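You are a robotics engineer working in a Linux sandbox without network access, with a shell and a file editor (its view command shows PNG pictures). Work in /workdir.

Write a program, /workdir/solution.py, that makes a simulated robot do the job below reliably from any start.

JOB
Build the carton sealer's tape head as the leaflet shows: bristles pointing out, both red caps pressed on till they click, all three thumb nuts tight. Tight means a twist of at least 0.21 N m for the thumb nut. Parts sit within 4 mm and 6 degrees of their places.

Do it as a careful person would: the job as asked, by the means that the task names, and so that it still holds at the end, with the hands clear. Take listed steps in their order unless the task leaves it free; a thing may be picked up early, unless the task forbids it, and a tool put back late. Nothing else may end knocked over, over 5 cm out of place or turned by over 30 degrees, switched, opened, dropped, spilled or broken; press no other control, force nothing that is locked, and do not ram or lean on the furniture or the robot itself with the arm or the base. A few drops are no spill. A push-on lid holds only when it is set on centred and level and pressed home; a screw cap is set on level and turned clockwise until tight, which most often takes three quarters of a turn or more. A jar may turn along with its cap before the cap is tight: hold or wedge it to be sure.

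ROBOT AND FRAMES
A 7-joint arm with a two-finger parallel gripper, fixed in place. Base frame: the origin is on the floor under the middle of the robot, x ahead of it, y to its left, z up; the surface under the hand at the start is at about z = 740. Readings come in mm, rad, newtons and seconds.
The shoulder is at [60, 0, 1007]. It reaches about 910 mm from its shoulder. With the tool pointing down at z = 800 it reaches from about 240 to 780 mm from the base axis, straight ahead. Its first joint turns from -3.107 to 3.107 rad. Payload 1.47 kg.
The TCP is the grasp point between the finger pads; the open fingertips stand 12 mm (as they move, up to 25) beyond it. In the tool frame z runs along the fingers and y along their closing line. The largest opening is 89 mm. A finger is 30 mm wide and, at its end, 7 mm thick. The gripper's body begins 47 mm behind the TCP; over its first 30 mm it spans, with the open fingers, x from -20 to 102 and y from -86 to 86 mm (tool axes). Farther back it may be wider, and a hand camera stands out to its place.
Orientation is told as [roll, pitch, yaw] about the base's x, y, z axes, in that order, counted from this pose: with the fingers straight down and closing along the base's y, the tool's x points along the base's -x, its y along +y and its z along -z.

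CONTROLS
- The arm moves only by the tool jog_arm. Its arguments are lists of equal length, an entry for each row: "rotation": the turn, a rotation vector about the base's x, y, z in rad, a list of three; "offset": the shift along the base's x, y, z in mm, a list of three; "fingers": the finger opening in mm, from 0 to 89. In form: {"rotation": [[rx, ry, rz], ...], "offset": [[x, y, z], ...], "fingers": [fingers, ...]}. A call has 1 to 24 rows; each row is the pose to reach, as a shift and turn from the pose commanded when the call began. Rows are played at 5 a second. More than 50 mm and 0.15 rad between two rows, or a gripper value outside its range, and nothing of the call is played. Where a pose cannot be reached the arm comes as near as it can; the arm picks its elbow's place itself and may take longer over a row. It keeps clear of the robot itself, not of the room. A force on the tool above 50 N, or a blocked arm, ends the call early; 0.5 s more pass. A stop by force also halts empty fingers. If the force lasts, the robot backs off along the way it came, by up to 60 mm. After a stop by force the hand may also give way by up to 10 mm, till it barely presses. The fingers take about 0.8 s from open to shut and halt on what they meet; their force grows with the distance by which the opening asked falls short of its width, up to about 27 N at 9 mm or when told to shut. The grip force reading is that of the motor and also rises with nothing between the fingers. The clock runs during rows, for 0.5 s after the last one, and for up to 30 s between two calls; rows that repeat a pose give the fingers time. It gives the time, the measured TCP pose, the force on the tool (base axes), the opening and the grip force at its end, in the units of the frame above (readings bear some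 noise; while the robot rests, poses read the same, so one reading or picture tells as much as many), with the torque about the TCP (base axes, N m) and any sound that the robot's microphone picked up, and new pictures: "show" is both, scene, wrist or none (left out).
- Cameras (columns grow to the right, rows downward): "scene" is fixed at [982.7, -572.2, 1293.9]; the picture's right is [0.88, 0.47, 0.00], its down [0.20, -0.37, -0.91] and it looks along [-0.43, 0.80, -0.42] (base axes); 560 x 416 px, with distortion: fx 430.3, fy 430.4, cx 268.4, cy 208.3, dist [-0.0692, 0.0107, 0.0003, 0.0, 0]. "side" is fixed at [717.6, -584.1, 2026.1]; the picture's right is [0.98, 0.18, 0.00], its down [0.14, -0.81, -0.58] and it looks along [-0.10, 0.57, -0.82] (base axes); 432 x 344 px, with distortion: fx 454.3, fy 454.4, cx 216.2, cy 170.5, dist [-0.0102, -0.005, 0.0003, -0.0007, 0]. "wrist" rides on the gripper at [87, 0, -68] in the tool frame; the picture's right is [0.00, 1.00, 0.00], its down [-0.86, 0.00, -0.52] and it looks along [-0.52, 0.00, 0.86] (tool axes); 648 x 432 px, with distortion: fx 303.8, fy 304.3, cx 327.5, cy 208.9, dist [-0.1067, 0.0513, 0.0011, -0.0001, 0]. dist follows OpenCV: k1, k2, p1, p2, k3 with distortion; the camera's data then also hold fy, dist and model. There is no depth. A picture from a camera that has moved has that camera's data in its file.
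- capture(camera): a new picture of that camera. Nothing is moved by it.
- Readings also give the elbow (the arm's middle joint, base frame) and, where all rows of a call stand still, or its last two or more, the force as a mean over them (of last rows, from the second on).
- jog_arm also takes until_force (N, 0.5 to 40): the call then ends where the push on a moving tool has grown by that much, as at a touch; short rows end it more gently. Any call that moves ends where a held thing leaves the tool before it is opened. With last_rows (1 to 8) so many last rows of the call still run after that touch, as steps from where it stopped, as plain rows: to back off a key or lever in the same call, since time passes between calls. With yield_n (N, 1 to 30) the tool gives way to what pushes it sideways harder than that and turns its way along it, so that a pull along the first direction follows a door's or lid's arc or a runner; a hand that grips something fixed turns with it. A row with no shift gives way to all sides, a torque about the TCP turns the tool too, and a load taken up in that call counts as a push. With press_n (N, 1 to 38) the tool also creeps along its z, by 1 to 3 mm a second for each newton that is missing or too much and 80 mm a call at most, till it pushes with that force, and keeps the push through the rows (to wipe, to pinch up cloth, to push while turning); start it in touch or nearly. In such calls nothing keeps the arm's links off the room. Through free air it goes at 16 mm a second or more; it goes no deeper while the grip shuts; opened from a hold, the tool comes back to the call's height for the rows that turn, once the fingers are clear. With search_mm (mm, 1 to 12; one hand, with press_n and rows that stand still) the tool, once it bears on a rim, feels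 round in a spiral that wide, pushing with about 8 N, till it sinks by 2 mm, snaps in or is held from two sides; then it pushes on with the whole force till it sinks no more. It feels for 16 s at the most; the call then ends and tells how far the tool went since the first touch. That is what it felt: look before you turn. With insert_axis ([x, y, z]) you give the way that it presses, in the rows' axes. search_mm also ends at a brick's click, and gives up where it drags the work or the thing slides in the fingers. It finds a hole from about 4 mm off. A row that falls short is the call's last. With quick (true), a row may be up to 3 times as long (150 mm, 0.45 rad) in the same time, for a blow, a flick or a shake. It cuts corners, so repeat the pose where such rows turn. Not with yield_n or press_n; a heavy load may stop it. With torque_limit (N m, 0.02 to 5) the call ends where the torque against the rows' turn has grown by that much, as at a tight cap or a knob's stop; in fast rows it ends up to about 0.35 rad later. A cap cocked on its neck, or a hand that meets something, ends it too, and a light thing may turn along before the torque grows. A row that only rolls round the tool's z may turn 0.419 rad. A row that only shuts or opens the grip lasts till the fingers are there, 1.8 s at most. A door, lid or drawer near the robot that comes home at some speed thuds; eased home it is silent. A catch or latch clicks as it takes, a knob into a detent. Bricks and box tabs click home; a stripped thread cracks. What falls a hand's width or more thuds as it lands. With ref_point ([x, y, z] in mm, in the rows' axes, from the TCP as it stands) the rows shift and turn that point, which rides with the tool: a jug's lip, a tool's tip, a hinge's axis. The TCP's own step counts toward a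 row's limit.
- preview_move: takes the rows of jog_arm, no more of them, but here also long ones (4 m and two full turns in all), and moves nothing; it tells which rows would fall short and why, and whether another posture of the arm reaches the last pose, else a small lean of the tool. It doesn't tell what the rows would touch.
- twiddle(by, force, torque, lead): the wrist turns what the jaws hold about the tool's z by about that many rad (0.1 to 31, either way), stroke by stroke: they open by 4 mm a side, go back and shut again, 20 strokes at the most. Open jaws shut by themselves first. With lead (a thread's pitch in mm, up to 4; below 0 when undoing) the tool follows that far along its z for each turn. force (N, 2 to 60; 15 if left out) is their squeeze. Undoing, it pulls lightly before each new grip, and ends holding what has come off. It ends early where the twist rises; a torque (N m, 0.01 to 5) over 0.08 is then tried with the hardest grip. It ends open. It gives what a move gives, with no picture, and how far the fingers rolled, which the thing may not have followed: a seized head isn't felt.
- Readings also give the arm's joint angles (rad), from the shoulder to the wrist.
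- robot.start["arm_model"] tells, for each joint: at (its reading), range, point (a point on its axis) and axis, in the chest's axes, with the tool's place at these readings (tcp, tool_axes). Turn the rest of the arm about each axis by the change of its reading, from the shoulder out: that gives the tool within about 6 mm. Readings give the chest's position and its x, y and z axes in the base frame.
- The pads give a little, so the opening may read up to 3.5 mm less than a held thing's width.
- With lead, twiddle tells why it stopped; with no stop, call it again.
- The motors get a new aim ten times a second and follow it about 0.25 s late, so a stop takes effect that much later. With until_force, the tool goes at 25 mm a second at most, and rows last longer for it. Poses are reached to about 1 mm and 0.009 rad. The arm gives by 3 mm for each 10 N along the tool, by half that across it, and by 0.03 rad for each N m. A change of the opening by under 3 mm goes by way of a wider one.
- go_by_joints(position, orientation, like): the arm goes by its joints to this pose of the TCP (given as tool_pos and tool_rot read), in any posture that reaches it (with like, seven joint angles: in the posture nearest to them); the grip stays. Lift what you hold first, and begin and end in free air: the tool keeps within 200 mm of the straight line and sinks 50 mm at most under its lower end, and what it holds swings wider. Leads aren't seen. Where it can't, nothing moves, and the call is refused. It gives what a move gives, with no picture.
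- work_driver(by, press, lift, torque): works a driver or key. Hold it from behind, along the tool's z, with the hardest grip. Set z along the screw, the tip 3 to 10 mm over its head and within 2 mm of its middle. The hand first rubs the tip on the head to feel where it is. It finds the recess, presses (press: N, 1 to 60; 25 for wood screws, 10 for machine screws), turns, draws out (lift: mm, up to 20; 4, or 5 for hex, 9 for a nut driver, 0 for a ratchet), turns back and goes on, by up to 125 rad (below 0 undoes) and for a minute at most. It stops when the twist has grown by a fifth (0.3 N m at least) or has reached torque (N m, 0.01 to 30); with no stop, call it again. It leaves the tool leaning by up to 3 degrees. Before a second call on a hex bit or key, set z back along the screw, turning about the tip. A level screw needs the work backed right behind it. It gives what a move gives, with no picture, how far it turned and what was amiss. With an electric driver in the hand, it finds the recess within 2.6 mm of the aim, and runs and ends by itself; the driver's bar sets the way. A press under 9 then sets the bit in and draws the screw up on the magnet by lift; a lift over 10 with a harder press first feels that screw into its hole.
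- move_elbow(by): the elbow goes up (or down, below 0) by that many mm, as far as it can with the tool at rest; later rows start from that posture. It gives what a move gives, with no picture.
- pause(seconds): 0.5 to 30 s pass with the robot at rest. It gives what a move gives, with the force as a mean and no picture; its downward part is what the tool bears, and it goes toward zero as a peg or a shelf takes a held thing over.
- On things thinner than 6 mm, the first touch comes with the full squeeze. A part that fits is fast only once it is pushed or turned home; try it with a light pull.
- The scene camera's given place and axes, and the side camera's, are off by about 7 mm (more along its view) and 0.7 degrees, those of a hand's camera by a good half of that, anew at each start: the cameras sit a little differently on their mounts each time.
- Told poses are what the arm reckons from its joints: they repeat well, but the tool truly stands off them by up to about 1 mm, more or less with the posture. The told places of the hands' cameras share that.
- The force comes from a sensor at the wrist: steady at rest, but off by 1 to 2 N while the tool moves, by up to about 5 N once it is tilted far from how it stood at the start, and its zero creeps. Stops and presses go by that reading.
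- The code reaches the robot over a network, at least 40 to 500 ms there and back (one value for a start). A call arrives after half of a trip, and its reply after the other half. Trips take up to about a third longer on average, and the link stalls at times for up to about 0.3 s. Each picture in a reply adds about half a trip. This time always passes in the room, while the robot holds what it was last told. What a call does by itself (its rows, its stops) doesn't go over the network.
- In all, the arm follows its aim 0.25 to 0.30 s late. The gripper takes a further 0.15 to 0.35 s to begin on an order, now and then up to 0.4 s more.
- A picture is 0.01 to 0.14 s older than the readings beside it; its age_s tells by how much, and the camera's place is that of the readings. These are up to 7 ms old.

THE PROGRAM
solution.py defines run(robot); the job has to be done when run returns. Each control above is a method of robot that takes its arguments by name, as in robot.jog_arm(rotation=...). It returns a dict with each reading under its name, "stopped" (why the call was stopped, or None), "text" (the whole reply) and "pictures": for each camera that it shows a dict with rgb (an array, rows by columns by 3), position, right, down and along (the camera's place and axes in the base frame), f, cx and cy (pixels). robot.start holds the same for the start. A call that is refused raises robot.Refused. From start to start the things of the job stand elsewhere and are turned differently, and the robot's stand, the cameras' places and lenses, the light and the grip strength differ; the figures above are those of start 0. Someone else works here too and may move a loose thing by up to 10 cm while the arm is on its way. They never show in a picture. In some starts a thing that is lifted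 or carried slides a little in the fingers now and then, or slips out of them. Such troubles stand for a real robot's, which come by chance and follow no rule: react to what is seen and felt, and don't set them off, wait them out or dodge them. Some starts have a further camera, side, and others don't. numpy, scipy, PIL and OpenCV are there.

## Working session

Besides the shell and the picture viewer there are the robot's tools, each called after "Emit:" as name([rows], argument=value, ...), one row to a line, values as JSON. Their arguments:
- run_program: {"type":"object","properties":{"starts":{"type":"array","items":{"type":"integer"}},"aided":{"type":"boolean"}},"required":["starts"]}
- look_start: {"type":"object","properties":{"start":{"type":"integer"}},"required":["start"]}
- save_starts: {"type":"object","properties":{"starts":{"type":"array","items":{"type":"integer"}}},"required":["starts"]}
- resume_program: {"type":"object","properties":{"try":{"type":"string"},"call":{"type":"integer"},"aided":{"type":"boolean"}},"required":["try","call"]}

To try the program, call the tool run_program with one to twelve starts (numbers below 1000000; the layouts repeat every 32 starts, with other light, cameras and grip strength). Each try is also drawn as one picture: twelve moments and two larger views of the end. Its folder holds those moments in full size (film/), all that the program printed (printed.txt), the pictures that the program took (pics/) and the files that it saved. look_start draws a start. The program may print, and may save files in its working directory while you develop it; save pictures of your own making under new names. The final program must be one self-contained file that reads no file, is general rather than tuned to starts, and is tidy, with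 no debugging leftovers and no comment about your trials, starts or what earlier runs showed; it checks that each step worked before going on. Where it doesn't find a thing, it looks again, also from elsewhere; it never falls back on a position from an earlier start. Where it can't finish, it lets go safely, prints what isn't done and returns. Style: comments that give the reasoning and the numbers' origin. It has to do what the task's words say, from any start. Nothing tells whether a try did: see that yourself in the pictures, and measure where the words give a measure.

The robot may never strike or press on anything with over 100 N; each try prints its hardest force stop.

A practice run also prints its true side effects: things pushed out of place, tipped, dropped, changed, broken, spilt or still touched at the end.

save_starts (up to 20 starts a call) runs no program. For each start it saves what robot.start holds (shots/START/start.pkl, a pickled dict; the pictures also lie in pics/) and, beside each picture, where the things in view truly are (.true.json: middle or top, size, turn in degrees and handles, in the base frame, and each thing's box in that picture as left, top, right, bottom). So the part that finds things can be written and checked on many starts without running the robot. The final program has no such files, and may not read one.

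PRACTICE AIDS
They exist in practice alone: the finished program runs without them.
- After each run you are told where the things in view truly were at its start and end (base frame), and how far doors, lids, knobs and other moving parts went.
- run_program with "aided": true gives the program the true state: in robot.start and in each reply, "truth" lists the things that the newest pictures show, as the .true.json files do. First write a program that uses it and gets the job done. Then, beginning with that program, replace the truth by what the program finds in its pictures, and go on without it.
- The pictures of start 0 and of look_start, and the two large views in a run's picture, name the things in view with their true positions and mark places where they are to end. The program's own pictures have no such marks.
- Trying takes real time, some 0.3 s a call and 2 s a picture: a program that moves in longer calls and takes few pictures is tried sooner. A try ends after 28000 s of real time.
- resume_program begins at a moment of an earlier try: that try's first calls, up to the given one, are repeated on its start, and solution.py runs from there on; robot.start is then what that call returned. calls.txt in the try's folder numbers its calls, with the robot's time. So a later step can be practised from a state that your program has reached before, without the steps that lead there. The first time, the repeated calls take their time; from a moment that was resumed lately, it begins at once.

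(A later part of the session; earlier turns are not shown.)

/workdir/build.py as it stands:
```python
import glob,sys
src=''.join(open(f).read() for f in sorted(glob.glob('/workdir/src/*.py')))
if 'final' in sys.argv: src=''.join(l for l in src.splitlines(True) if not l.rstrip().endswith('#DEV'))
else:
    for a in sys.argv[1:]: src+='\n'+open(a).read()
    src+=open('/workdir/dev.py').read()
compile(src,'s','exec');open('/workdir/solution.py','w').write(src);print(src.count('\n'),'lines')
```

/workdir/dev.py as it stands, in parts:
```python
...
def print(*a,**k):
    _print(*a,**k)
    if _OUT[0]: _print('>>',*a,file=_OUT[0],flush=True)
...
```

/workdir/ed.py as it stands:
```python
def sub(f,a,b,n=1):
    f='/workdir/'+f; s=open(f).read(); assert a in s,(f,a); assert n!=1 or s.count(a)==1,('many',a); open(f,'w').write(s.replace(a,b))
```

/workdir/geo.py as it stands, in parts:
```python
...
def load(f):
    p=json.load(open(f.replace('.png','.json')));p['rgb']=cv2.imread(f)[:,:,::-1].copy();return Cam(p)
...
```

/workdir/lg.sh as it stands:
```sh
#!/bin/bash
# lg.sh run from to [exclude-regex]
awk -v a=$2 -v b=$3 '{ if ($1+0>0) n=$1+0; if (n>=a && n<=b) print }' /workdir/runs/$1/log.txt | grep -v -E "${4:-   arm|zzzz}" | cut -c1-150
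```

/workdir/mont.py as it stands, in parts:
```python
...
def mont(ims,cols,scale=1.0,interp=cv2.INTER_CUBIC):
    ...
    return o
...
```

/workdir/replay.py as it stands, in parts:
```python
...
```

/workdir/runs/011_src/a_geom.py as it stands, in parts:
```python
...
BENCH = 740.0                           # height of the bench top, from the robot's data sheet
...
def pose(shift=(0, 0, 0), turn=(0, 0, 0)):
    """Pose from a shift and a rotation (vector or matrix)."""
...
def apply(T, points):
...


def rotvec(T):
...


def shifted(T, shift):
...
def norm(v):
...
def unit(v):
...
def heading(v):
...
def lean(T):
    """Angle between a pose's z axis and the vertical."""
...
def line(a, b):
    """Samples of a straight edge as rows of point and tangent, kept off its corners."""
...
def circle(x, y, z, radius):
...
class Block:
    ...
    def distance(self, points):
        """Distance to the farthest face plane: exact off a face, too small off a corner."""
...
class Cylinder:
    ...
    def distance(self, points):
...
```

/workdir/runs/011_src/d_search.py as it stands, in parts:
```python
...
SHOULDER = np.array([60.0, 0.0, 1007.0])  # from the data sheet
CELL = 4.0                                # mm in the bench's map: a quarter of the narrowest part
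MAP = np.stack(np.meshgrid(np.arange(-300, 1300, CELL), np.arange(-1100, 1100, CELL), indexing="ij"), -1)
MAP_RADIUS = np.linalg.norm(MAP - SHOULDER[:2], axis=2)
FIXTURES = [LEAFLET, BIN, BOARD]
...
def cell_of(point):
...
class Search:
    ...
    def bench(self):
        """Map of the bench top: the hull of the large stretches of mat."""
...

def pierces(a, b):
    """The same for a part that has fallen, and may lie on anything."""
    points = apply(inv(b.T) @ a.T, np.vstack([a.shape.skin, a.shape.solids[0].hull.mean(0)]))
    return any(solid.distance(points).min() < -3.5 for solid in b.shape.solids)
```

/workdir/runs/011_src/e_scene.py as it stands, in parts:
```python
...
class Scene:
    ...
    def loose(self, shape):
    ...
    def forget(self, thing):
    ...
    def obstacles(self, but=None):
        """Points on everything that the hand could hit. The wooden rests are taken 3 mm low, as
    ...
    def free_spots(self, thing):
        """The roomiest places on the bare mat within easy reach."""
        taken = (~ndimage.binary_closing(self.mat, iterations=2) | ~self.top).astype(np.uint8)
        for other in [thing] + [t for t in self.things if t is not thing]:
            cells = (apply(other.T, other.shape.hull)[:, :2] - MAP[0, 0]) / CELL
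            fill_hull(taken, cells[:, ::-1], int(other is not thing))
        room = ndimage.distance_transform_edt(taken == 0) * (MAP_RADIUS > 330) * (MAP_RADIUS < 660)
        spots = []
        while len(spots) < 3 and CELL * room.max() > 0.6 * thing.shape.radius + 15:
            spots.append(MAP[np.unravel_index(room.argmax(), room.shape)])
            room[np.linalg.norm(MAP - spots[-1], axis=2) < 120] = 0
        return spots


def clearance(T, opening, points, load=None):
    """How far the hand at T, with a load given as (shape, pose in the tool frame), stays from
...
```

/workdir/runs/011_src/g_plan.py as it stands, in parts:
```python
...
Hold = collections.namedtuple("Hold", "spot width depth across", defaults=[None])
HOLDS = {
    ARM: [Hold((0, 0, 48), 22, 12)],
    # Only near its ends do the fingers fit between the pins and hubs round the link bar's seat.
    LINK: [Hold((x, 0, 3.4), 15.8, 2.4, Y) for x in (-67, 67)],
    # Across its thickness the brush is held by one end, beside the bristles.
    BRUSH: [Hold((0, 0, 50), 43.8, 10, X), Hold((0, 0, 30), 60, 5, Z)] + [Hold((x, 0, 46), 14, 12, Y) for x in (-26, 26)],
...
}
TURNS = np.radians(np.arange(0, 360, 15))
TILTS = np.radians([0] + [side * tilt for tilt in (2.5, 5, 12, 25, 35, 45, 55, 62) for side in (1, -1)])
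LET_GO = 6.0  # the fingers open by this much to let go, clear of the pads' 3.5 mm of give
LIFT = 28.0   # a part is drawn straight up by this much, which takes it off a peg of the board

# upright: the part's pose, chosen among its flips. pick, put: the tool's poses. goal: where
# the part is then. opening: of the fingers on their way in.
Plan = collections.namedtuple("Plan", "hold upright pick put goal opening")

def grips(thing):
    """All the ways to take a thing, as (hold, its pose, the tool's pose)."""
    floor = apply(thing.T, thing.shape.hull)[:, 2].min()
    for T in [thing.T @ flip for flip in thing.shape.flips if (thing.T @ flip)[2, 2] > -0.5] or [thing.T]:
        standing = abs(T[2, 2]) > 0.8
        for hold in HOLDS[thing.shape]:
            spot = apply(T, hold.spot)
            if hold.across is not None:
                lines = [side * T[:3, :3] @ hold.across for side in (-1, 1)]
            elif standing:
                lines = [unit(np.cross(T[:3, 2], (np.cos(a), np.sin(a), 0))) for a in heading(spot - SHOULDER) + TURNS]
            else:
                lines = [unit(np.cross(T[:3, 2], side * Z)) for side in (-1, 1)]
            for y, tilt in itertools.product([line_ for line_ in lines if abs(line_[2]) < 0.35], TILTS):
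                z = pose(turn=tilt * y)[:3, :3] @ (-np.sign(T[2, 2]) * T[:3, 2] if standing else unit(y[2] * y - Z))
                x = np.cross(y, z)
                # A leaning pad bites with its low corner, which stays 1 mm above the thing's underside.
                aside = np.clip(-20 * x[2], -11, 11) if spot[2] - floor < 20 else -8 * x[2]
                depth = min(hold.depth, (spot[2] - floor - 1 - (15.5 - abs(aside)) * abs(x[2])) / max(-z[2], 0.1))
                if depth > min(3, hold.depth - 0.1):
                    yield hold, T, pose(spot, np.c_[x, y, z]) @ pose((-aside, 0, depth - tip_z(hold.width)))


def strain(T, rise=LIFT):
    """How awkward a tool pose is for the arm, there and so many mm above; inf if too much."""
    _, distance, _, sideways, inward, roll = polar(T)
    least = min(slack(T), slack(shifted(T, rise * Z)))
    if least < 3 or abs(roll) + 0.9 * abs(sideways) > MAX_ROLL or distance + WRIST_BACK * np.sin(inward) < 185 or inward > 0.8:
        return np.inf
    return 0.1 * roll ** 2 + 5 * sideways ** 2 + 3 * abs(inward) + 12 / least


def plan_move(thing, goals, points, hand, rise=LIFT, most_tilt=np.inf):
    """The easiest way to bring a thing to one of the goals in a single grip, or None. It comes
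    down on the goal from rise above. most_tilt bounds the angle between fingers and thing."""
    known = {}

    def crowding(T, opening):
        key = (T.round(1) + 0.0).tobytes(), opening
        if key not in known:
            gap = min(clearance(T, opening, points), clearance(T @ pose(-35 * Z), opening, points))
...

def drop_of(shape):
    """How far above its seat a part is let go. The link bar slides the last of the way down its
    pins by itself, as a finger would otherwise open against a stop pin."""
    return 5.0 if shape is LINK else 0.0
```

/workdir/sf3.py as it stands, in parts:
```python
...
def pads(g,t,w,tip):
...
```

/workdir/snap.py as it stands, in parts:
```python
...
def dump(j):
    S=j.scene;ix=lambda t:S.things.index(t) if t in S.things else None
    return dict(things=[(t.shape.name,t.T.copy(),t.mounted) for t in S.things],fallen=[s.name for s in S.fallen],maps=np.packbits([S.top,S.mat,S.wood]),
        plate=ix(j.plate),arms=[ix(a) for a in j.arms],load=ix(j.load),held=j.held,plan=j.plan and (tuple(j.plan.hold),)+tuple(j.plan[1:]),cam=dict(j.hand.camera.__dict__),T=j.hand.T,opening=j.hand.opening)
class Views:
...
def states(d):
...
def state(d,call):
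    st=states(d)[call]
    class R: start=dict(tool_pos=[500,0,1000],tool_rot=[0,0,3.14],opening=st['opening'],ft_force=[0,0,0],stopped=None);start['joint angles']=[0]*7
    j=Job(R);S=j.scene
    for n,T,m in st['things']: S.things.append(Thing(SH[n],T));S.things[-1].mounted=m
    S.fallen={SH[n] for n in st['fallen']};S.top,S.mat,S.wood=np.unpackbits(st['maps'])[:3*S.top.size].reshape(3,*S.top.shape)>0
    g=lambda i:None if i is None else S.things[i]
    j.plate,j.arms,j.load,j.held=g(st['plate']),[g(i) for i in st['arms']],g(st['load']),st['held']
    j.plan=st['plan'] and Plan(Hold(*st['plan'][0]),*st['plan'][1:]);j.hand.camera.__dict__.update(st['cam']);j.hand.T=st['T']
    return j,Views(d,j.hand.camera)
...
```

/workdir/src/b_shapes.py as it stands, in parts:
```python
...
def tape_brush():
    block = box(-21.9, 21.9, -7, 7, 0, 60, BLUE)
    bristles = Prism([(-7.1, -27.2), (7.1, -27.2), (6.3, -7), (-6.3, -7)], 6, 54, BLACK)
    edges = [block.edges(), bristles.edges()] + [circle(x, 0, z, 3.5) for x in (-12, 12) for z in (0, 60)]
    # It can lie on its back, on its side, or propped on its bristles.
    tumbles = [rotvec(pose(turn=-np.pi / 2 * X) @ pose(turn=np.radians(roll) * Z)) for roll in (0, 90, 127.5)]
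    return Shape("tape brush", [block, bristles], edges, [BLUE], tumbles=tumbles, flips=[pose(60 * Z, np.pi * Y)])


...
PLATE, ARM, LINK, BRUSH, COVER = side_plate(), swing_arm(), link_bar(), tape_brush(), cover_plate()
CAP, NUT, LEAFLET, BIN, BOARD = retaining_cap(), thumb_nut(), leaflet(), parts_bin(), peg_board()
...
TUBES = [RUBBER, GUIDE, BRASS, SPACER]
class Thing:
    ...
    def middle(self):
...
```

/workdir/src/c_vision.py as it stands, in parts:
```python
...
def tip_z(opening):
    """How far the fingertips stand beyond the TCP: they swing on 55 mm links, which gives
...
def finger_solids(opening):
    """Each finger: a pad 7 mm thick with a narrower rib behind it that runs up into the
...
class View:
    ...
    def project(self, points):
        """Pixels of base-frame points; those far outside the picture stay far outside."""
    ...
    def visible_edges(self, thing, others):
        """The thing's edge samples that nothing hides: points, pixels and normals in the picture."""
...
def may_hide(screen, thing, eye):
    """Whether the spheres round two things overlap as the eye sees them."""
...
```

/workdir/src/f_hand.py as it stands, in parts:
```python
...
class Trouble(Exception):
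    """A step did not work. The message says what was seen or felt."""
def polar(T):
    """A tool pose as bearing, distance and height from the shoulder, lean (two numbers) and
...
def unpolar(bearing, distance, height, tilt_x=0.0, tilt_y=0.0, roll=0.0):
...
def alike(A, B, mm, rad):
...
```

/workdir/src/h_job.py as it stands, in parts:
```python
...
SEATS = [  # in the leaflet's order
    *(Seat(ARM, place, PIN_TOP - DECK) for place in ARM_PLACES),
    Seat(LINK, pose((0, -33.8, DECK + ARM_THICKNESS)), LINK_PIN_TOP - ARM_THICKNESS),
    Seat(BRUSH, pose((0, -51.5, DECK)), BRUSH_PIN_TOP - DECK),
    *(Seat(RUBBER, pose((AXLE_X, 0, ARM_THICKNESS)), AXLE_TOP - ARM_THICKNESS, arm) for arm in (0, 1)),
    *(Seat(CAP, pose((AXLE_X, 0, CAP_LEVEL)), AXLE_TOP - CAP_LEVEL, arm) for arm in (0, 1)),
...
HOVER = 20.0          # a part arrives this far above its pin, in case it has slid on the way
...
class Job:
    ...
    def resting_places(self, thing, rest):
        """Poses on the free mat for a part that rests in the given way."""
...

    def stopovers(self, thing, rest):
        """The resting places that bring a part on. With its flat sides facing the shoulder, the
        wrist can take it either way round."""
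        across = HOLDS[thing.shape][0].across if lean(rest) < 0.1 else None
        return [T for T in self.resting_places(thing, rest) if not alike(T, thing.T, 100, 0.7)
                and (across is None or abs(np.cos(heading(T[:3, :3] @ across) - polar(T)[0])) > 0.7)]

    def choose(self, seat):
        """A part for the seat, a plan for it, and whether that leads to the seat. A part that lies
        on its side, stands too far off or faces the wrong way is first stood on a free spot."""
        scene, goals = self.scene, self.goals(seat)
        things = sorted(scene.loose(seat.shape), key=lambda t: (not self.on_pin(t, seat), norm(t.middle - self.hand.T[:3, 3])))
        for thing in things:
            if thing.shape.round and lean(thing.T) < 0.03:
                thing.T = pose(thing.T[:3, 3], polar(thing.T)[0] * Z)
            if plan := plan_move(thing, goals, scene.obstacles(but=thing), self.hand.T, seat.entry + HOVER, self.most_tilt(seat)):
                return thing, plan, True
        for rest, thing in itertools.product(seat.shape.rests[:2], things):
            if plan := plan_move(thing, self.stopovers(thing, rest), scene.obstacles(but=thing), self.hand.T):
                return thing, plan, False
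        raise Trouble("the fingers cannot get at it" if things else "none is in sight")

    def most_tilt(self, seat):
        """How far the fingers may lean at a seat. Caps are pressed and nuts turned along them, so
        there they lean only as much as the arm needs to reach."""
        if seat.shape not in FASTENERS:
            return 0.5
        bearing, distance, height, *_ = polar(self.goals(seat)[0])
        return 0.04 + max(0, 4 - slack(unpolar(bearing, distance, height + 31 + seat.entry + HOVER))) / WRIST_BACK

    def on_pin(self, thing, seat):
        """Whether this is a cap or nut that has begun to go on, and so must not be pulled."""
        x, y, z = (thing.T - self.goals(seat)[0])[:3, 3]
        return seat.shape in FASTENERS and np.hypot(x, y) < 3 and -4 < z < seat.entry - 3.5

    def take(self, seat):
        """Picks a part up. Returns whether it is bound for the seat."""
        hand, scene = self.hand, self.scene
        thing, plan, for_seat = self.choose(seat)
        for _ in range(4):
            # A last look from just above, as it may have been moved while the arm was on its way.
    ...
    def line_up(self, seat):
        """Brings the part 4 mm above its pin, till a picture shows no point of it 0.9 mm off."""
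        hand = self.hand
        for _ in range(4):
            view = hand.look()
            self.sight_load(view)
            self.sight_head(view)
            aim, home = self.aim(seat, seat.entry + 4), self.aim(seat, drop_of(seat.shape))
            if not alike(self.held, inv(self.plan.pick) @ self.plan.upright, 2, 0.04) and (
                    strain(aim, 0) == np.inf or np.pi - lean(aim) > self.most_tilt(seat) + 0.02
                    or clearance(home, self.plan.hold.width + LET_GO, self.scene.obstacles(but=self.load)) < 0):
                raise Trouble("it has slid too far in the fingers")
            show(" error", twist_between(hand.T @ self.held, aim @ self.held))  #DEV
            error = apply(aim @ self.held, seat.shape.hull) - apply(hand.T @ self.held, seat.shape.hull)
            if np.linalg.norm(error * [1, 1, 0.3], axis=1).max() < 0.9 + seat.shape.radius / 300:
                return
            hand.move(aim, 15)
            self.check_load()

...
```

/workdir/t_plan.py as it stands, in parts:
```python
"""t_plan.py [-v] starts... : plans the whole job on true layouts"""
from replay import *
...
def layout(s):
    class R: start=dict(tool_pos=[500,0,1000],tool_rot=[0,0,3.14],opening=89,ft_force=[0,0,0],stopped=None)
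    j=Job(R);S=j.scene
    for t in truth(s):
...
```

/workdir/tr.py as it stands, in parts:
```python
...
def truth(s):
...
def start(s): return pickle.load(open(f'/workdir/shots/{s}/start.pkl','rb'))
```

```bash
cd /workdir && export OMP_NUM_THREADS=1 OPENBLAS_NUM_THREADS=1; python3 - <<'E'
from ed import sub
s=open('/workdir/src/g_plan.py').read()
a=s.index('def grips(thing):');b=s.index('def strain(')
s=s[:a]+'''def bites(hold, height, x, z, makeshift):
    """Where the spot may lie on the pads, as (beside their middle, behind their tips), for the
    tool axes x and z. A leaning pad bites with its low corner, which stays 1 mm above the thing's
    underside; the spot is at the given height over that."""
    usual = np.clip(-20 * x[2], -11, 11) if height < 20 else -8 * x[2]
    for aside in (-12.5, -8, 8, 12.5) if makeshift else (usual,):
        depth = min(hold.depth, (height - 1 - 15.5 * abs(x[2]) - aside * x[2]) / max(-z[2], 0.1))
        if depth > min(2 if makeshift else 3, hold.depth - 0.1):
            yield aside, depth


def grips(thing, makeshift):
    """All the ways to take a thing, as (hold, its pose, the tool's pose). Makeshift ones hold
    it near the pads' edge."""
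    floor = apply(thing.T, thing.shape.hull)[:, 2].min()
    for T in [thing.T @ flip for flip in thing.shape.flips if (thing.T @ flip)[2, 2] > -0.5] or [thing.T]:
        standing = abs(T[2, 2]) > 0.8
        for hold in HOLDS[thing.shape]:
            spot = apply(T, hold.spot)
            if hold.across is not None:
                lines = [side * T[:3, :3] @ hold.across for side in (-1, 1)]
            elif standing:
                lines = [unit(np.cross(T[:3, 2], (np.cos(a), np.sin(a), 0))) for a in heading(spot - SHOULDER) + TURNS]
            else:
                lines = [unit(np.cross(T[:3, 2], side * Z)) for side in (-1, 1)]
            for y, tilt in itertools.product([line_ for line_ in lines if abs(line_[2]) < 0.35 + 0.25 * makeshift], TILTS):
                z = pose(turn=tilt * y)[:3, :3] @ (-np.sign(T[2, 2]) * T[:3, 2] if standing else unit(y[2] * y - Z))
                x = np.cross(y, z)
                for aside, depth in bites(hold, spot[2] - floor, x, z, makeshift):
                    yield hold, T, pose(spot, np.c_[x, y, z]) @ pose((-aside, 0, depth - tip_z(hold.width)))


def fingertip_height(T, opening):
    """How far the fingers stay above the bench."""
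    return min(apply(T, solid.hull)[:, 2].min() for solid in finger_solids(round(opening))) - BENCH


'''+s[b:]
a=s.index('def plan_move(');b=s.index('def drop_of(')
s=s[:a]+'''def plan_move(thing, goals, points, hand, makeshift, rise=LIFT, most_tilt=np.inf):
    """The easiest way to bring a thing to one of the goals in a single grip, or None. It comes
    down on the goal from rise above. most_tilt bounds the angle between fingers and thing."""
    known = {}

    def crowding(T, opening):
        key = (T.round(1) + 0.0).tobytes(), opening
        if key not in known:
            gap = min(clearance(T, opening, points), clearance(T @ pose(-35 * Z), opening, points))
            known[key] = 12 / (gap + 1.5) if gap > 0.5 and fingertip_height(T, opening) > 0 else np.inf
        return known[key]

    picks, own = [], apply(thing.T, thing.shape.skin)
    for hold, upright, pick in grips(thing, makeshift):
        held = inv(pick) @ upright
        # Weight that hangs beside the grip should bear on a pad's face, not twist between the pads.
        lever = abs(held[0, :3] @ ((thing.shape.middle - hold.spot) * [1, 1, 0]))
        off_centre = abs(apply(held, hold.spot)[0]) * makeshift
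        if np.pi - lean(held) < most_tilt:
            picks.append((strain(pick) + 0.2 * abs(polar(pick)[5] - polar(hand)[5]) + lever / 18 + off_centre / 4, hold, upright, pick))
    least, best = np.inf, None
    for cost, hold, upright, pick in sorted(picks, key=lambda option: option[0]):
        if cost >= least or clearance(pick, hold.width + LET_GO, own) < 0.5:
            continue
        cost, opening = min((cost + risk + crowding(pick, hold.width + spare), hold.width + spare) for spare, risk in ((18, 0), (8, 1)))
        for goal in goals if cost < least else ():
            fall = max(0.0, 0.5 - fingertip_height(goal @ inv(upright) @ pick, hold.width))
            goal = shifted(goal, fall * Z)
            put = goal @ inv(upright) @ pick
            total = cost + fall / 3 + strain(put, rise) + 0.2 * abs(polar(put)[5] - polar(pick)[5])
            if fall < MOST_FALL and total < least:
                total += crowding(shifted(put, drop_of(thing.shape) * Z), hold.width + LET_GO)
                if total < least:
                    least, best = total, Plan(hold, upright, pick, put, goal, opening)
    return best


'''+s[b:]
open('/workdir/src/g_plan.py','w').write(s)
sub('src/g_plan.py','''TURNS = np.radians''','''for roller in (*TUBES, CAP, NUT):  # one that has rolled against something is taken by its ends
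    HOLDS[roller].append(Hold((0, 0, roller.height / 2), roller.height, 6, Z))
TURNS = np.radians''')
sub('src/g_plan.py','''LIFT = 28.0 ''','''MOST_FALL = 13.0  # slanting fingers can't quite set a low part down; from this height it stays as it is
LIFT = 28.0 ''')
sub('src/g_plan.py','''    LINK: [Hold((x, 0, 3.4), 15.8, 2.4, Y) for x in (-67, 67)],''','''    LINK: [Hold((x, 0, 3.4), 15.8, 2.4, Y) for x in (-67, 67, -33, 33, 0)] + [Hold((0, 0, 3.4), 6.8, 5, Z)],''')
s=open('/workdir/src/h_job.py').read()
a=s.index('    def stopovers(');b=s.index('    def most_tilt(')
s=s[:a]+'''    def stopovers(self, thing, rest):
        """The resting places that bring a part on. Standing with its flat sides facing the shoulder,
        the wrist can take it either way round; lying, it is best taken with its top facing there."""
        places = [T for T in self.resting_places(thing, rest) if not alike(T, thing.T, 100, 0.7)]
        if lean(rest) > 0.1:
            return [T for T in places if np.cos(heading(T[:3, 2]) - polar(T)[0]) < -0.8]
        across = HOLDS[thing.shape][0].across
        return [T for T in places if across is None or abs(np.cos(heading(T[:3, :3] @ across) - polar(T)[0])) > 0.7]

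    def moves(self, seat, things):
        """What may be done toward filling a seat, the most direct first, as (thing, goals, whether
        these are the seat's, whether a makeshift grip will do). A part that lies on its side,
        stands too far off or faces the wrong way goes by a free spot. If the fingers can't get
        at it at all, a neighbour makes room."""
        upright, lying = seat.shape.rests[:1], seat.shape.rests[1:2]
        for makeshift in (False, True):
            yield from ((thing, self.goals(seat), True, makeshift) for thing in things if not makeshift)
            yield from ((thing, self.stopovers(thing, rest), False, makeshift) for thing in things for rest in upright)
        for makeshift, thing, rest in itertools.product((False, True), things, lying):
            yield thing, self.stopovers(thing, rest), False, makeshift
        gaps = {other: min(gap_between(thing, other) for thing in things) for other in self.scene.things
                if not other.mounted and other.shape not in (*FIXTURES, seat.shape)}
        for other in sorted((other for other in gaps if gaps[other] < 45), key=gaps.get):
            yield from ((other, self.stopovers(other, rest), False, False) for rest in other.shape.rests[:2])

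    def choose(self, seat):
        """The next part to take, a plan for it, and whether that leads to the seat."""
        hand, scene = self.hand, self.scene
        things = sorted(scene.loose(seat.shape), key=lambda t: (not self.on_pin(t, seat), norm(t.middle - hand.T[:3, 3])))
        if not things:
            raise Trouble("none is in sight")
        for thing, goals, for_seat, makeshift in self.moves(seat, things):
            if thing.shape.round and lean(thing.T) < 0.03:
                thing.T = pose(thing.T[:3, 3], polar(thing.T)[0] * Z)
            limits = (seat.entry + HOVER, self.most_tilt(seat)) if for_seat else ()
            if plan := plan_move(thing, goals, scene.obstacles(but=thing), hand.T, makeshift, *limits):
                return thing, plan, for_seat
        raise Trouble("the fingers cannot get at it")

'''+s[b:]
open('/workdir/src/h_job.py','w').write(s)
s=open('/workdir/src/d_search.py').read()
a=s.index('def pierces(')
s=s[:a]+'''def gap_between(a, b):
    """How far two things are apart, or below zero, how deep they are in each other."""
    points = apply(inv(b.T) @ a.T, np.vstack([a.shape.skin, a.shape.solids[0].hull.mean(0)]))
    return min(solid.distance(points).min() for solid in b.shape.solids)


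def pierces(a, b):
    """Whether two finds rule each other out, if one has fallen and so may lie on anything."""
    return gap_between(a, b) < -3.5
'''
open('/workdir/src/d_search.py','w').write(s)
sub('src/b_shapes.py','''    # It can lie on its back, on its side, or propped on its bristles.
    tumbles = [rotvec(pose(turn=-np.pi / 2 * X) @ pose(turn=np.radians(roll) * Z)) for roll in (0, 90, 127.5)]
''','''    # It can lie on its back or side, and it can lie or stand propped on its bristles.
    tumbles = [rotvec(pose(turn=-np.pi / 2 * X) @ pose(turn=np.radians(roll) * Z)) for roll in (0, 90, 127.5)]
    tumbles.append(np.arctan2(6, 20.2) * X)
''')
E
cat > t_fall.py <<'E'
"""t_fall.py seed n [shape-prefix] : planner on parts in random rests, half of them touching something"""
from snap import *
rng=np.random.default_rng(int(sys.argv[1]));D=[os.path.dirname(f) for f in glob.glob('runs/011_start*/states.pkl')]
n=0
while n<int(sys.argv[2]):
    d=D[rng.integers(len(D))];ks=list(states(d));k=ks[rng.integers(len(ks))];st=states(d)[k]
    if st['plate'] is None or st['load'] is None: continue
    j,V=state(d,k);seat=SEATS[sum(t.mounted for t in j.scene.things)-1];t=j.load;j.load=None
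    if t.shape is not seat.shape or len(sys.argv)>3 and not t.shape.name.startswith(tuple(sys.argv[3:])): continue
    for o in j.scene.loose(seat.shape):
        if o is not t: j.scene.forget(o)
    P=j.scene.obstacles(t);ri=rng.integers(len(t.shape.rests))
    gap=lambda T:min(s.distance(apply(inv(T),P)).min() for s in t.shape.solids)
    while 1:
        T=pose((*unpolar(rng.uniform(-1.2,1.4),rng.uniform(280,800),0)[:2,3],BENCH),rng.uniform(0,7)*Z)@t.shape.rests[ri]
        if gap(T)<1 or not j.scene.top[cell_of(T[:3,3])]: continue
        if n%2:
            u=unit(np.r_[rng.normal(size=2),0])
            for _ in range(200):
                if gap(T)<.6: break
                T=shifted(T,min(3,gap(T)*.8)*u)
            else: continue
            if not j.scene.top[cell_of(T[:3,3])] or polar(T)[1]>830: continue
        break
    t.T=T;n+=1;out=[];t0=time.time();g=gap(T)
    for step in range(6):
        try: u,p,ok=j.choose(seat)
        except Trouble as e: out.append('FAIL');break
        if ok: break
        fall=apply(p.goal,u.shape.hull)[:,2].min()-BENCH-(apply(pose(),u.shape.hull)[:,2].min() if lean(p.goal)<.1 else 0)
        sp=apply(inv(p.pick)@p.upright,p.hold.spot)
        out.append(f"{'' if u is t else u.shape.name}{'L' if lean(p.goal)>.1 else 'U'}(t{np.degrees(np.pi-lean(p.pick)):.0f}/{np.degrees(np.pi-lean(p.put)):.0f} w{p.hold.width:.0f} a{sp[0]:.0f} d{tip_z(p.hold.width)-sp[2]:.1f} f{fall:.0f})");u.T=shifted(p.goal,-fall*Z);j.hand.T=p.put
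    else: out.append('LOOP')
    print(d[14:],k,t.shape.name,ri,'r%.0f g%.0f %.0fs'%(polar(T)[1],g,time.time()-t0),*out,flush=True)
    if out[-1:] in(['FAIL'],['LOOP']): pickle.dump((d,k,T),open(f'/tmp/fail_{d[14:]}_{k}.pkl','wb'))
E
timeout 550 python3 t_fall.py 0 30
```

```text
4 53 swing arm 1 r726 g8 29s tape brushU(t0/0 w14 a-0 d12.0 f0) FAIL
4 70 link bar 0 r756 g0 2s FAIL
5 177 red cap 1 r480 g1 81s brass rollerU(t0/0 w25 a-0 d12.0 f0) FAIL
1 234 brass roller 1 r785 g0 17s U(t45/45 w25 a-11 d12.0 f0)
5 114 tape brush 4 r519 g19 2s
26 148 tape brush 0 r546 g1 2s
0 81 tape brush 3 r314 g17 59s black spacerU(t0/0 w18 a0 d11.0 f0) FAIL
5 112 tape brush 1 r786 g1 5s U(t55/35 w44 a-11 d4.0 f0)
4 68 link bar 0 r619 g91 0s
0 36 swing arm 0 r709 g0 7s
13 132 red cap 0 r761 g45 6s U(t12/12 w18 a-4 d4.2 f0)
4 70 link bar 0 r440 g1 4s U(t0/0 w16 a-0 d2.4 f0)
5 358 thumb nut 1 r519 g7 28s U(t62/28 w29 a-8 d3.5 f5)
4 68 link bar 0 r663 g0 1s
14 278 thumb nut 0 r797 g226 7s U(t25/25 w29 a-8 d3.5 f0)
5 97 link bar 0 r375 g0 1s
5 97 link bar 0 r719 g50 1s
0 36 swing arm 1 r609 g0 22s L(t2/2 w22 a12 d9.0 f0) U(t45/46 w22 a-11 d10.0 f0)
1 336 thumb nut 0 r746 g20 10s U(t25/25 w29 a-8 d3.5 f0)
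5 162 red cap 0 r746 g0 29s FAIL
13 51 swing arm 2 r672 g141 10s U(t25/66 w22 a8 d8.0 f0)
13 97 orange roller 1 r634 g0 1s
5 308 thumb nut 0 r760 g97 7s U(t12/12 w29 a-4 d3.5 f0)
5 237 black spacer 1 r427 g0 63s L(t2/2 w18 a-1 d7.2 f0)
5 175 red cap 2 r523 g51 110s FAIL
```

```bash
cd /workdir && export OMP_NUM_THREADS=1 OPENBLAS_NUM_THREADS=1; python3 - <<'E'
from ed import sub
sub('src/g_plan.py','''                x = np.cross(y, z)
                for aside, depth in bites(hold, spot[2] - floor, x, z, makeshift):
                    yield hold, T, pose(''','''                x = np.cross(y, z)
                if thing.shape.round:  # its x is taken to point away from the hand, as it points down when it lies
                    own_y = unit(np.cross(T[:3, 2], z + 1e-4 * x))
                    T = pose(T[:3, 3], np.c_[np.cross(own_y, T[:3, 2]), own_y, T[:3, 2]])
                for aside, depth in bites(hold, spot[2] - floor, x, z, makeshift):
                    yield hold, T, pose(''')
s=open('/workdir/src/g_plan.py').read()
a=s.index('def plan_move(');b=s.index('def drop_of(')
s=s[:a]+'''def plan_move(thing, goals, points, hand, makeshift, rise=LIFT, most_tilt=np.inf):
    """The easiest way to bring a thing to one of the goals in a single grip, or None. It comes
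    down on the goal from rise above. most_tilt bounds the angle between fingers and thing."""

    def crowding(T, opening):
        gap = min(clearance(T, opening, points), clearance(T @ pose(-35 * Z), opening, points))
        return 12 / (gap + 1.5) if gap > 0.5 and fingertip_height(T, opening) > 0 else np.inf

    def best_put(hold, held):
        options = []
        for goal in goals:
            fall = max(0.0, 0.5 - fingertip_height(goal @ inv(held), hold.width))
            if fall < MOST_FALL:
                options.append((fall / 3 + strain(shifted(goal, fall * Z) @ inv(held), rise), shifted(goal, fall * Z)))
        return cheapest(options, lambda goal: crowding(shifted(goal, drop_of(thing.shape) * Z) @ inv(held), hold.width + LET_GO))

    def further_cost(plan):
        if clearance(plan.pick, plan.hold.width + LET_GO, own) < 0.5 or (cost := crowding(plan.pick, plan.opening)) == np.inf:
            return np.inf
        key = (plan.held.round(2) + 0.0).tobytes()
        if key not in puts:
            puts[key] = best_put(plan.hold, plan.held)
        plan.goal = puts[key][1]
        return cost + puts[key][0]

    plans, puts, own = [], {}, apply(thing.T, thing.shape.skin)
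    for hold, upright, pick in grips(thing, makeshift):
        held = inv(pick) @ upright
        if np.pi - lean(held) < most_tilt:
            # Weight that hangs beside the grip should bear on a pad's face, not twist between the pads.
            lever = abs(held[0, :3] @ ((thing.shape.middle - hold.spot) * [1, 1, 0]))
            cost = strain(pick) + 0.2 * abs(polar(pick)[5] - polar(hand)[5]) + lever / 18
            cost += makeshift * abs(apply(held, hold.spot)[0]) / 4
            plans += [(cost + risk, Plan(hold, upright, pick, hold.width + spare)) for spare, risk in ((18, 0), (8, 1))]
    return cheapest(plans, further_cost)[1]


def cheapest(options, further_cost):
    """The cheapest of some (cost, option), counting in a cost that is slow to work out."""
    best = (np.inf, None)
    for cost, option in sorted(options, key=lambda pair: pair[0]):
        if cost < best[0]:
            best = min(best, (cost + further_cost(option), option), key=lambda pair: pair[0])
    return best


'''+s[b:]
a=s.index("# upright: the part's pose");b=s.index('def bites(')
s=s[:a]+'''
class Plan:
    """upright: the part's pose, chosen among its flips. pick: the tool's pose. opening: of the
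    fingers on their way in. held: the part's pose in them. goal: where it is to be let go."""

    def __init__(self, hold, upright, pick, opening):
        self.hold, self.upright, self.pick, self.opening = hold, upright, pick, opening
        self.held, self.goal = inv(pick) @ upright, None
    put = property(lambda self: self.goal @ inv(self.held))  #DEV


'''+s[b:]
open('/workdir/src/g_plan.py','w').write(s)
sub('src/h_job.py','''            if thing.shape.round and lean(thing.T) < 0.03:
                thing.T = pose(thing.T[:3, 3], polar(thing.T)[0] * Z)
''','')
sub('src/h_job.py','alike(self.held, inv(self.plan.pick) @ self.plan.upright, 2, 0.04)','alike(self.held, self.plan.held, 2, 0.04)')
sub('snap.py',"plan=j.plan and (tuple(j.plan.hold),)+tuple(j.plan[1:])","plan=j.plan and (tuple(j.plan.hold),j.plan.upright,j.plan.pick,j.plan.put,j.plan.goal,j.plan.opening)")
sub('snap.py',"j.plan=st['plan'] and Plan(Hold(*st['plan'][0]),*st['plan'][1:]);","p=st['plan'];j.plan=p and Plan(Hold(*p[0]),p[1],p[2],p[5]);p and setattr(j.plan,'goal',p[4]);")
sub('t_plan.py',"stopped=None)\n","stopped=None);start['joint angles']=[0]*7\n")
E
cat > t_fail.py <<'E'
"""t_fail.py files : top view of planner failures"""
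from snap import *
O=[]
for f in sys.argv[1:]:
    d,k,T=pickle.load(open(f,'rb'));j,V=state(d,k);t=j.load;j.load=None;t.T=T;P=j.scene.obstacles(t)
    im=np.full((400,400,3),255,'u1');c=t.middle[:2];px=lambda p:((p[:,:2]-c)*1.3+200).astype(int)
    for p,z in sorted(zip(px(P).tolist(),P[:,2]),key=lambda a:a[1]): cv2.circle(im,p,1,(int(max(0,255-3*(z-BENCH))),150,int(min(255,2*(z-BENCH)))),-1)
    for p in px(apply(T,t.shape.skin)).tolist(): cv2.circle(im,p,1,(0,0,0),-1)
    cv2.line(im,(200,200),px(SHOULDER[None])[0].tolist(),(0,0,0));O.append(cv2.putText(im,f[10:],(5,15),0,.5,(0,0,0)))
    own=apply(T,t.shape.skin)
    for m in (0,1):
        G=list(grips(t,m));A=[g for g in G if strain(g[2])<np.inf];B=[g for g in A if clearance(g[2],g[0].width+6,own)>.5];B2=[g for g in B if fingertip_height(g[2],g[0].width+8)>0];C=[g for g in B2 if clearance(g[2],g[0].width+8,P)>.5]
        print(f,t.shape.name,m,len(G),len(A),len(B),len(B2),len(C),[len(j.stopovers(t,r)) for r in t.shape.rests[:2]])
cv2.imwrite('v/a.png',mont(O,4))
E
python3 t_fail.py /tmp/fail_*
```

```text
/tmp/fail_0_81.pkl tape brush 0 68 64 58 58 54 [36, 16]
/tmp/fail_0_81.pkl tape brush 1 240 232 212 212 194 [36, 16]
/tmp/fail_4_53.pkl swing arm 0 34 5 5 5 2 [72, 15]
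/tmp/fail_4_53.pkl swing arm 1 96 12 11 11 6 [72, 15]
/tmp/fail_4_70.pkl link bar 0 20 0 0 0 0 [36]
/tmp/fail_4_70.pkl link bar 1 200 0 0 0 0 [36]
/tmp/fail_5_162.pkl red cap 0 408 56 56 56 0 [72, 15]
/tmp/fail_5_162.pkl red cap 1 912 95 95 95 0 [72, 15]
/tmp/fail_5_175.pkl red cap 0 408 264 236 236 235 [72, 15]
/tmp/fail_5_175.pkl red cap 1 1056 737 689 689 688 [72, 15]
/tmp/fail_5_177.pkl red cap 0 68 45 40 40 0 [72, 15]
/tmp/fail_5_177.pkl red cap 1 192 131 121 121 0 [72, 15]
```

View /workdir/v/a.png

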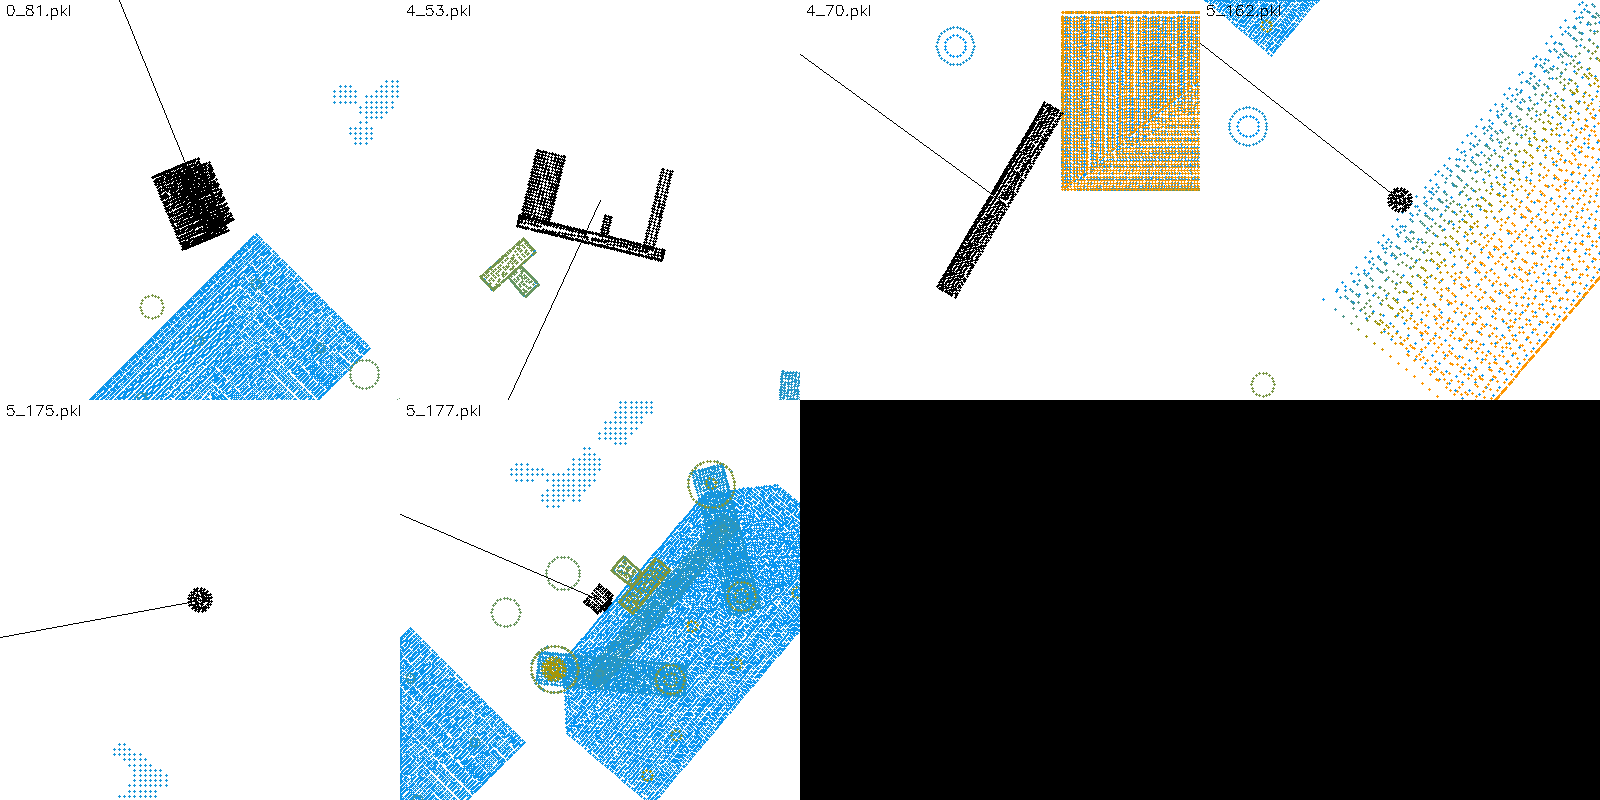

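```bash
cd /workdir && export OMP_NUM_THREADS=1 OPENBLAS_NUM_THREADS=1; python3 - <<'E'
from ed import sub
s=open('/workdir/src/h_job.py').read()
a=s.index('    def stopovers(');b=s.index('    def choose(')
s=s[:a]+'''    def stopovers(self, thing, rest, any_way_round):
        """The resting places that bring a part on. Standing with its flat sides facing the shoulder,
        the wrist can take it either way round; lying, it is best taken with its top facing there."""
        places = [T for T in self.resting_places(thing, rest) if not alike(T, thing.T, 100, 0.7)]
        if lean(rest) > 1:
            return [T for T in places if any_way_round or np.cos(heading(T[:3, 2]) - polar(T)[0]) < -0.8]
        across = HOLDS[thing.shape][0].across
        return [T for T in places if any_way_round or across is None or abs(np.cos(heading(T[:3, :3] @ across) - polar(T)[0])) > 0.7]

    def moves(self, seat, things):
        """What may be done toward filling a seat, the most direct first, as (thing, goals, whether
        these are the seat's, whether a makeshift grip will do). A part that lies on its side,
        stands too far off or faces the wrong way goes by a free spot. If the fingers can't get
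        at it at all, a neighbour makes room."""
        for thing in things:
            yield thing, self.goals(seat), True, False
        for rest, makeshift, thing in itertools.product(seat.shape.rests, (False, True), things):
            yield thing, self.stopovers(thing, rest, makeshift), False, makeshift
        gaps = {other: min(gap_between(thing, other) for thing in things) for other in self.scene.things
                if not other.mounted and other.shape not in (*FIXTURES, seat.shape)}
        for other in sorted((other for other in gaps if gaps[other] < 45), key=gaps.get):
            for rest in other.shape.rests[:2]:
                yield other, self.stopovers(other, rest, False), False, False

'''+s[b:]
open('/workdir/src/h_job.py','w').write(s)
sub('src/e_scene.py','''        room = ndimage.distance_transform_edt(taken == 0) * (MAP_RADIUS > 330) * (MAP_RADIUS < 660)
        spots = []
        while len(spots) < 3 and CELL * room.max() > 0.6 * thing.shape.radius + 15:
            spots.append(MAP[np.unravel_index(room.argmax(), room.shape)])
            room[np.linalg.norm(MAP - spots[-1], axis=2) < 120] = 0
''','''        room, awkward = CELL * ndimage.distance_transform_edt(taken == 0), np.abs(MAP_RADIUS - 495)
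        merit = (np.minimum(room, 120) - 0.1 * awkward) * (awkward < 165) * (room > 0.6 * thing.shape.radius + 15)
        spots = []
        while len(spots) < 3 and merit.max() > 0:
            spots.append(MAP[np.unravel_index(merit.argmax(), merit.shape)])
            merit[np.linalg.norm(MAP - spots[-1], axis=2) < 120] = 0
''')
E
python3 - <<'E'
import sys;sys.path.insert(0,'/workdir')
from tr import truth
import numpy as np
for n in ('black link bar','blue tape brush','yellow swing arm','cover plate','red retaining cap'):
    print(n,sorted(int(np.hypot(t['centre'][0]-60,t['centre'][1])) for s in range(32) for t in truth(s) if t['name']==n)[-12:])
E
rm /tmp/fail_*; cat > /tmp/t.py <<'E'
import sys;sys.path.insert(0,'/workdir')
from snap import *
d='runs/011_start13';print([k for k in states(d) if 130<k<165])
j,V=state(d,141 if 141 in states(d) else 140)
for t in j.scene.things:
    if not t.mounted: print(t.shape.name,t.middle.round(),round(lean(t.T),2))
E
python3 /tmp/t.py;  ./lg.sh 011_start13 0 32 '   arm|plate|held|error' | grep -E 'found|gone';./lg.sh 011_start13 120 162 '   arm|plate|held|error'
```

```text
black link bar [357, 358, 358, 370, 373, 390, 393, 409, 424, 431, 437, 447]
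blue tape brush [607, 614, 631, 649, 689, 689, 691, 742, 745, 747, 756, 775]
yellow swing arm [599, 601, 606, 617, 618, 619, 628, 631, 656, 658, 703, 742]
cover plate [700, 742, 745, 750, 764, 767, 774, 807, 830, 853, 867, 895]
red retaining cap [665, 669, 677, 677, 692, 694, 697, 698, 702, 707, 723, 810]
[132, 137, 140, 142, 144, 146, 149, 151, 153, 155, 159, 162, 164]
leaflet [676. 610. 875.] 0.0
bin [354. 947. 801.] 0.0
cover plate [904. 205. 768.] 0.12
peg board [226. 509. 756.] 0.0
thumb nut [173. 419. 747.] 0.0
thumb nut [505. 495. 747.] 0.0
brass roller [272. 319. 767.] 0.0
thumb nut [656. 273. 747.] 0.0
white roller [378. 797. 767.] 0.0
white roller [638. 376. 767.] 0.0
black spacer [407. 584. 771.] 0.0
black spacer [447. 615. 771.] 0.0
black spacer [345. 496. 771.] 0.0
 28   found: [('leaflet', 676, 610, 875, 0.82)]
 28   found: [('bin', 354, 947, 801, 0.79)]
 28   found: [('cover p', 904, 205, 768, 0.93)]
 28   found: [('peg boa', 226, 509, 756, 0.81)]
 28   found: [('swing a', 582, 202, 774, 0.87), ('swing a', 664, 70, 774, 0.82)]
 28   found: [('tape br', 808, 32, 770, 0.82)]
 28   found: [('link ba', 385, 250, 759, 0.78)]
 28   found: [('red cap', 342, 617, 748, 0.93), ('orange ', 98, 623, 765, 0.92), ('red cap', 331, 378, 748, 0.91), ('orange ', 273, 632, 765, 0.91)]
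 28   found: [('thumb n', 173, 419, 747, 0.89), ('thumb n', 505, 495, 747, 0.89), ('brass r', 272, 319, 767, 0.88), ('thumb n', 656, 273, 747, 0.75)]
 28   found: [('white r', 378, 797, 767, 0.93), ('white r', 638, 376, 767, 0.91)]
 28   found: [('black s', 407, 584, 771, 0.82), ('black s', 447, 615, 771, 0.8), ('black s', 345, 496, 771, 0.79)]
120 seated True 0.93 [0.3 0.3 0.7 -4 3 0]
120 == red cap 280
122 close look False [0 0 0 0 0 0]
124   found: []
124 close look True [1.0 -1.2 -0.0 0 -0 -0]
124 plan True [1.1 678.0 767.6 0 -0 785] [0.9 505.1 835.2 0 -0 524] 35.80 25.61 2.64
126 shut 17.90 17.80 27.90 [0.3 -0.3 -0.4]
127 gripped 0.90 [0.1 0.3 0.0 0 -0 -0]
133 entry True -5.00 [0.1 -0.3 -0.2]
134 SOUND heard snap
134 down 0.83 [-0.4 -1.4 5.2] 
137 seated True 0.88 [-0.0 -0.1 0.3 0 0 0]
137 == red cap 313
137 TROUBLE [0.9 506.9 883.0 -0 5 526] 312.80
>> red cap: none is in sight
144   found: [('red cap', 331, 378, 748, 0.92)]
146 close look False [0 0 0 0 0 0]
146 TROUBLE [0.9 464.8 827.3 -2 3 -262] 326.00
>> red cap: none is in sight
153   found: [('red cap', 331, 378, 748, 0.95)]
155 close look True [0.1 0.2 -0.0 -0 -0 -0]
155 plan True [0.9 465.8 767.6 0 -0 -262] [0.5 508.0 834.5 0 -0 -262] 35.80 7.37 2.37
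158 shut 17.70 17.80 28.20 [0.2 0 0]
159 gripped 0.00 [0 0 0 0 0 0]
```

```bash
cd /workdir && export OMP_NUM_THREADS=1 OPENBLAS_NUM_THREADS=1; diff -rq src runs/011_src; python3 build.py; ls runs/011_start*/states.pkl; pgrep -fa snap.py | head -3; cat /tmp/snap.log; cat > /tmp/t.py <<'E'
import sys;sys.path.insert(0,'/workdir')
from snap import *
d='runs/011_start13'
for c in (122,146,159):
    j,V=state(d,c);v=V[c];eye=v.T[:3,3]
    t=min(j.scene.loose(CAP),key=lambda t:norm(t.middle-eye))
    print(c,t.middle,v.project(t.middle),len(v.visible_edges(t,[])[0]),[(o.shape.name,o.middle.round(),len(v.visible_edges(t,[o])[0])) for o in j.scene.things if may_hide(o,t,eye)],eye)
E
python3 /tmp/t.py
```

```text
Files src/b_shapes.py and runs/011_src/b_shapes.py differ
Files src/c_vision.py and runs/011_src/c_vision.py differ
Files src/d_search.py and runs/011_src/d_search.py differ
Files src/e_scene.py and runs/011_src/e_scene.py differ
Files src/f_hand.py and runs/011_src/f_hand.py differ
Files src/g_plan.py and runs/011_src/g_plan.py differ
Files src/h_job.py and runs/011_src/h_job.py differ
1690 lines
runs/011_start0/states.pkl
runs/011_start1/states.pkl
runs/011_start12/states.pkl
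runs/011_start13/states.pkl
runs/011_start14/states.pkl
runs/011_start16/states.pkl
runs/011_start19/states.pkl
runs/011_start23/states.pkl
runs/011_start26/states.pkl
runs/011_start30/states.pkl
runs/011_start4/states.pkl
runs/011_start5/states.pkl
orange roller: the fingers shut to 0 mm, not 36
The tape head is built: all parts seen on their seats, both caps clicked, all nuts tight.
swing arm: stopped in row 21: the held thing left the tool; the commanded pose is now the measured one
swing arm: stopped in row 6: the held thing left the tool; the commanded pose is now the measured one
The tape head is built: all parts seen on their seats, both caps clicked, all nuts tight.
The tape head is built: all parts seen on their seats, both caps clicked, all nuts tight.
red cap: none is in sight
red cap: none is in sight
black spacer: it is not on its seat
The tape head is built: all parts seen on their seats, both caps clicked, all nuts tight.
The tape head is built: all parts seen on their seats, both caps clicked, all nuts tight.
The tape head is built: all parts seen on their seats, both caps clicked, all nuts tight.
The tape head is built: all parts seen on their seats, both caps clicked, all nuts tight.
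cover plate: it is not on its seat
The tape head is built: all parts seen on their seats, both caps clicked, all nuts tight.
122 [330.71 378.1  748.44] [319.74 201.98] 51 [('side plate', array([476., 376., 784.]), 51), ('swing arm', array([411., 408., 783.]), 33), ('orange roller', array([367., 402., 783.]), 0)] [396.49 428.01 891.47]
146 [331.49 378.36 748.44] [318.99 201.  ] 51 [('side plate', array([476., 377., 784.]), 51), ('swing arm', array([411., 409., 782.]), 33), ('red cap', array([366., 403., 816.]), 0), ('orange roller', array([367., 402., 783.]), 0)] [396.8  427.7  891.57]
159 [331.27 378.6  748.44] [317.42 279.95] 30 [('side plate', array([476., 377., 784.]), 30), ('swing arm', array([411., 409., 782.]), 5), ('orange roller', array([367., 402., 783.]), 0)] [397.28 427.73 832.83]
```

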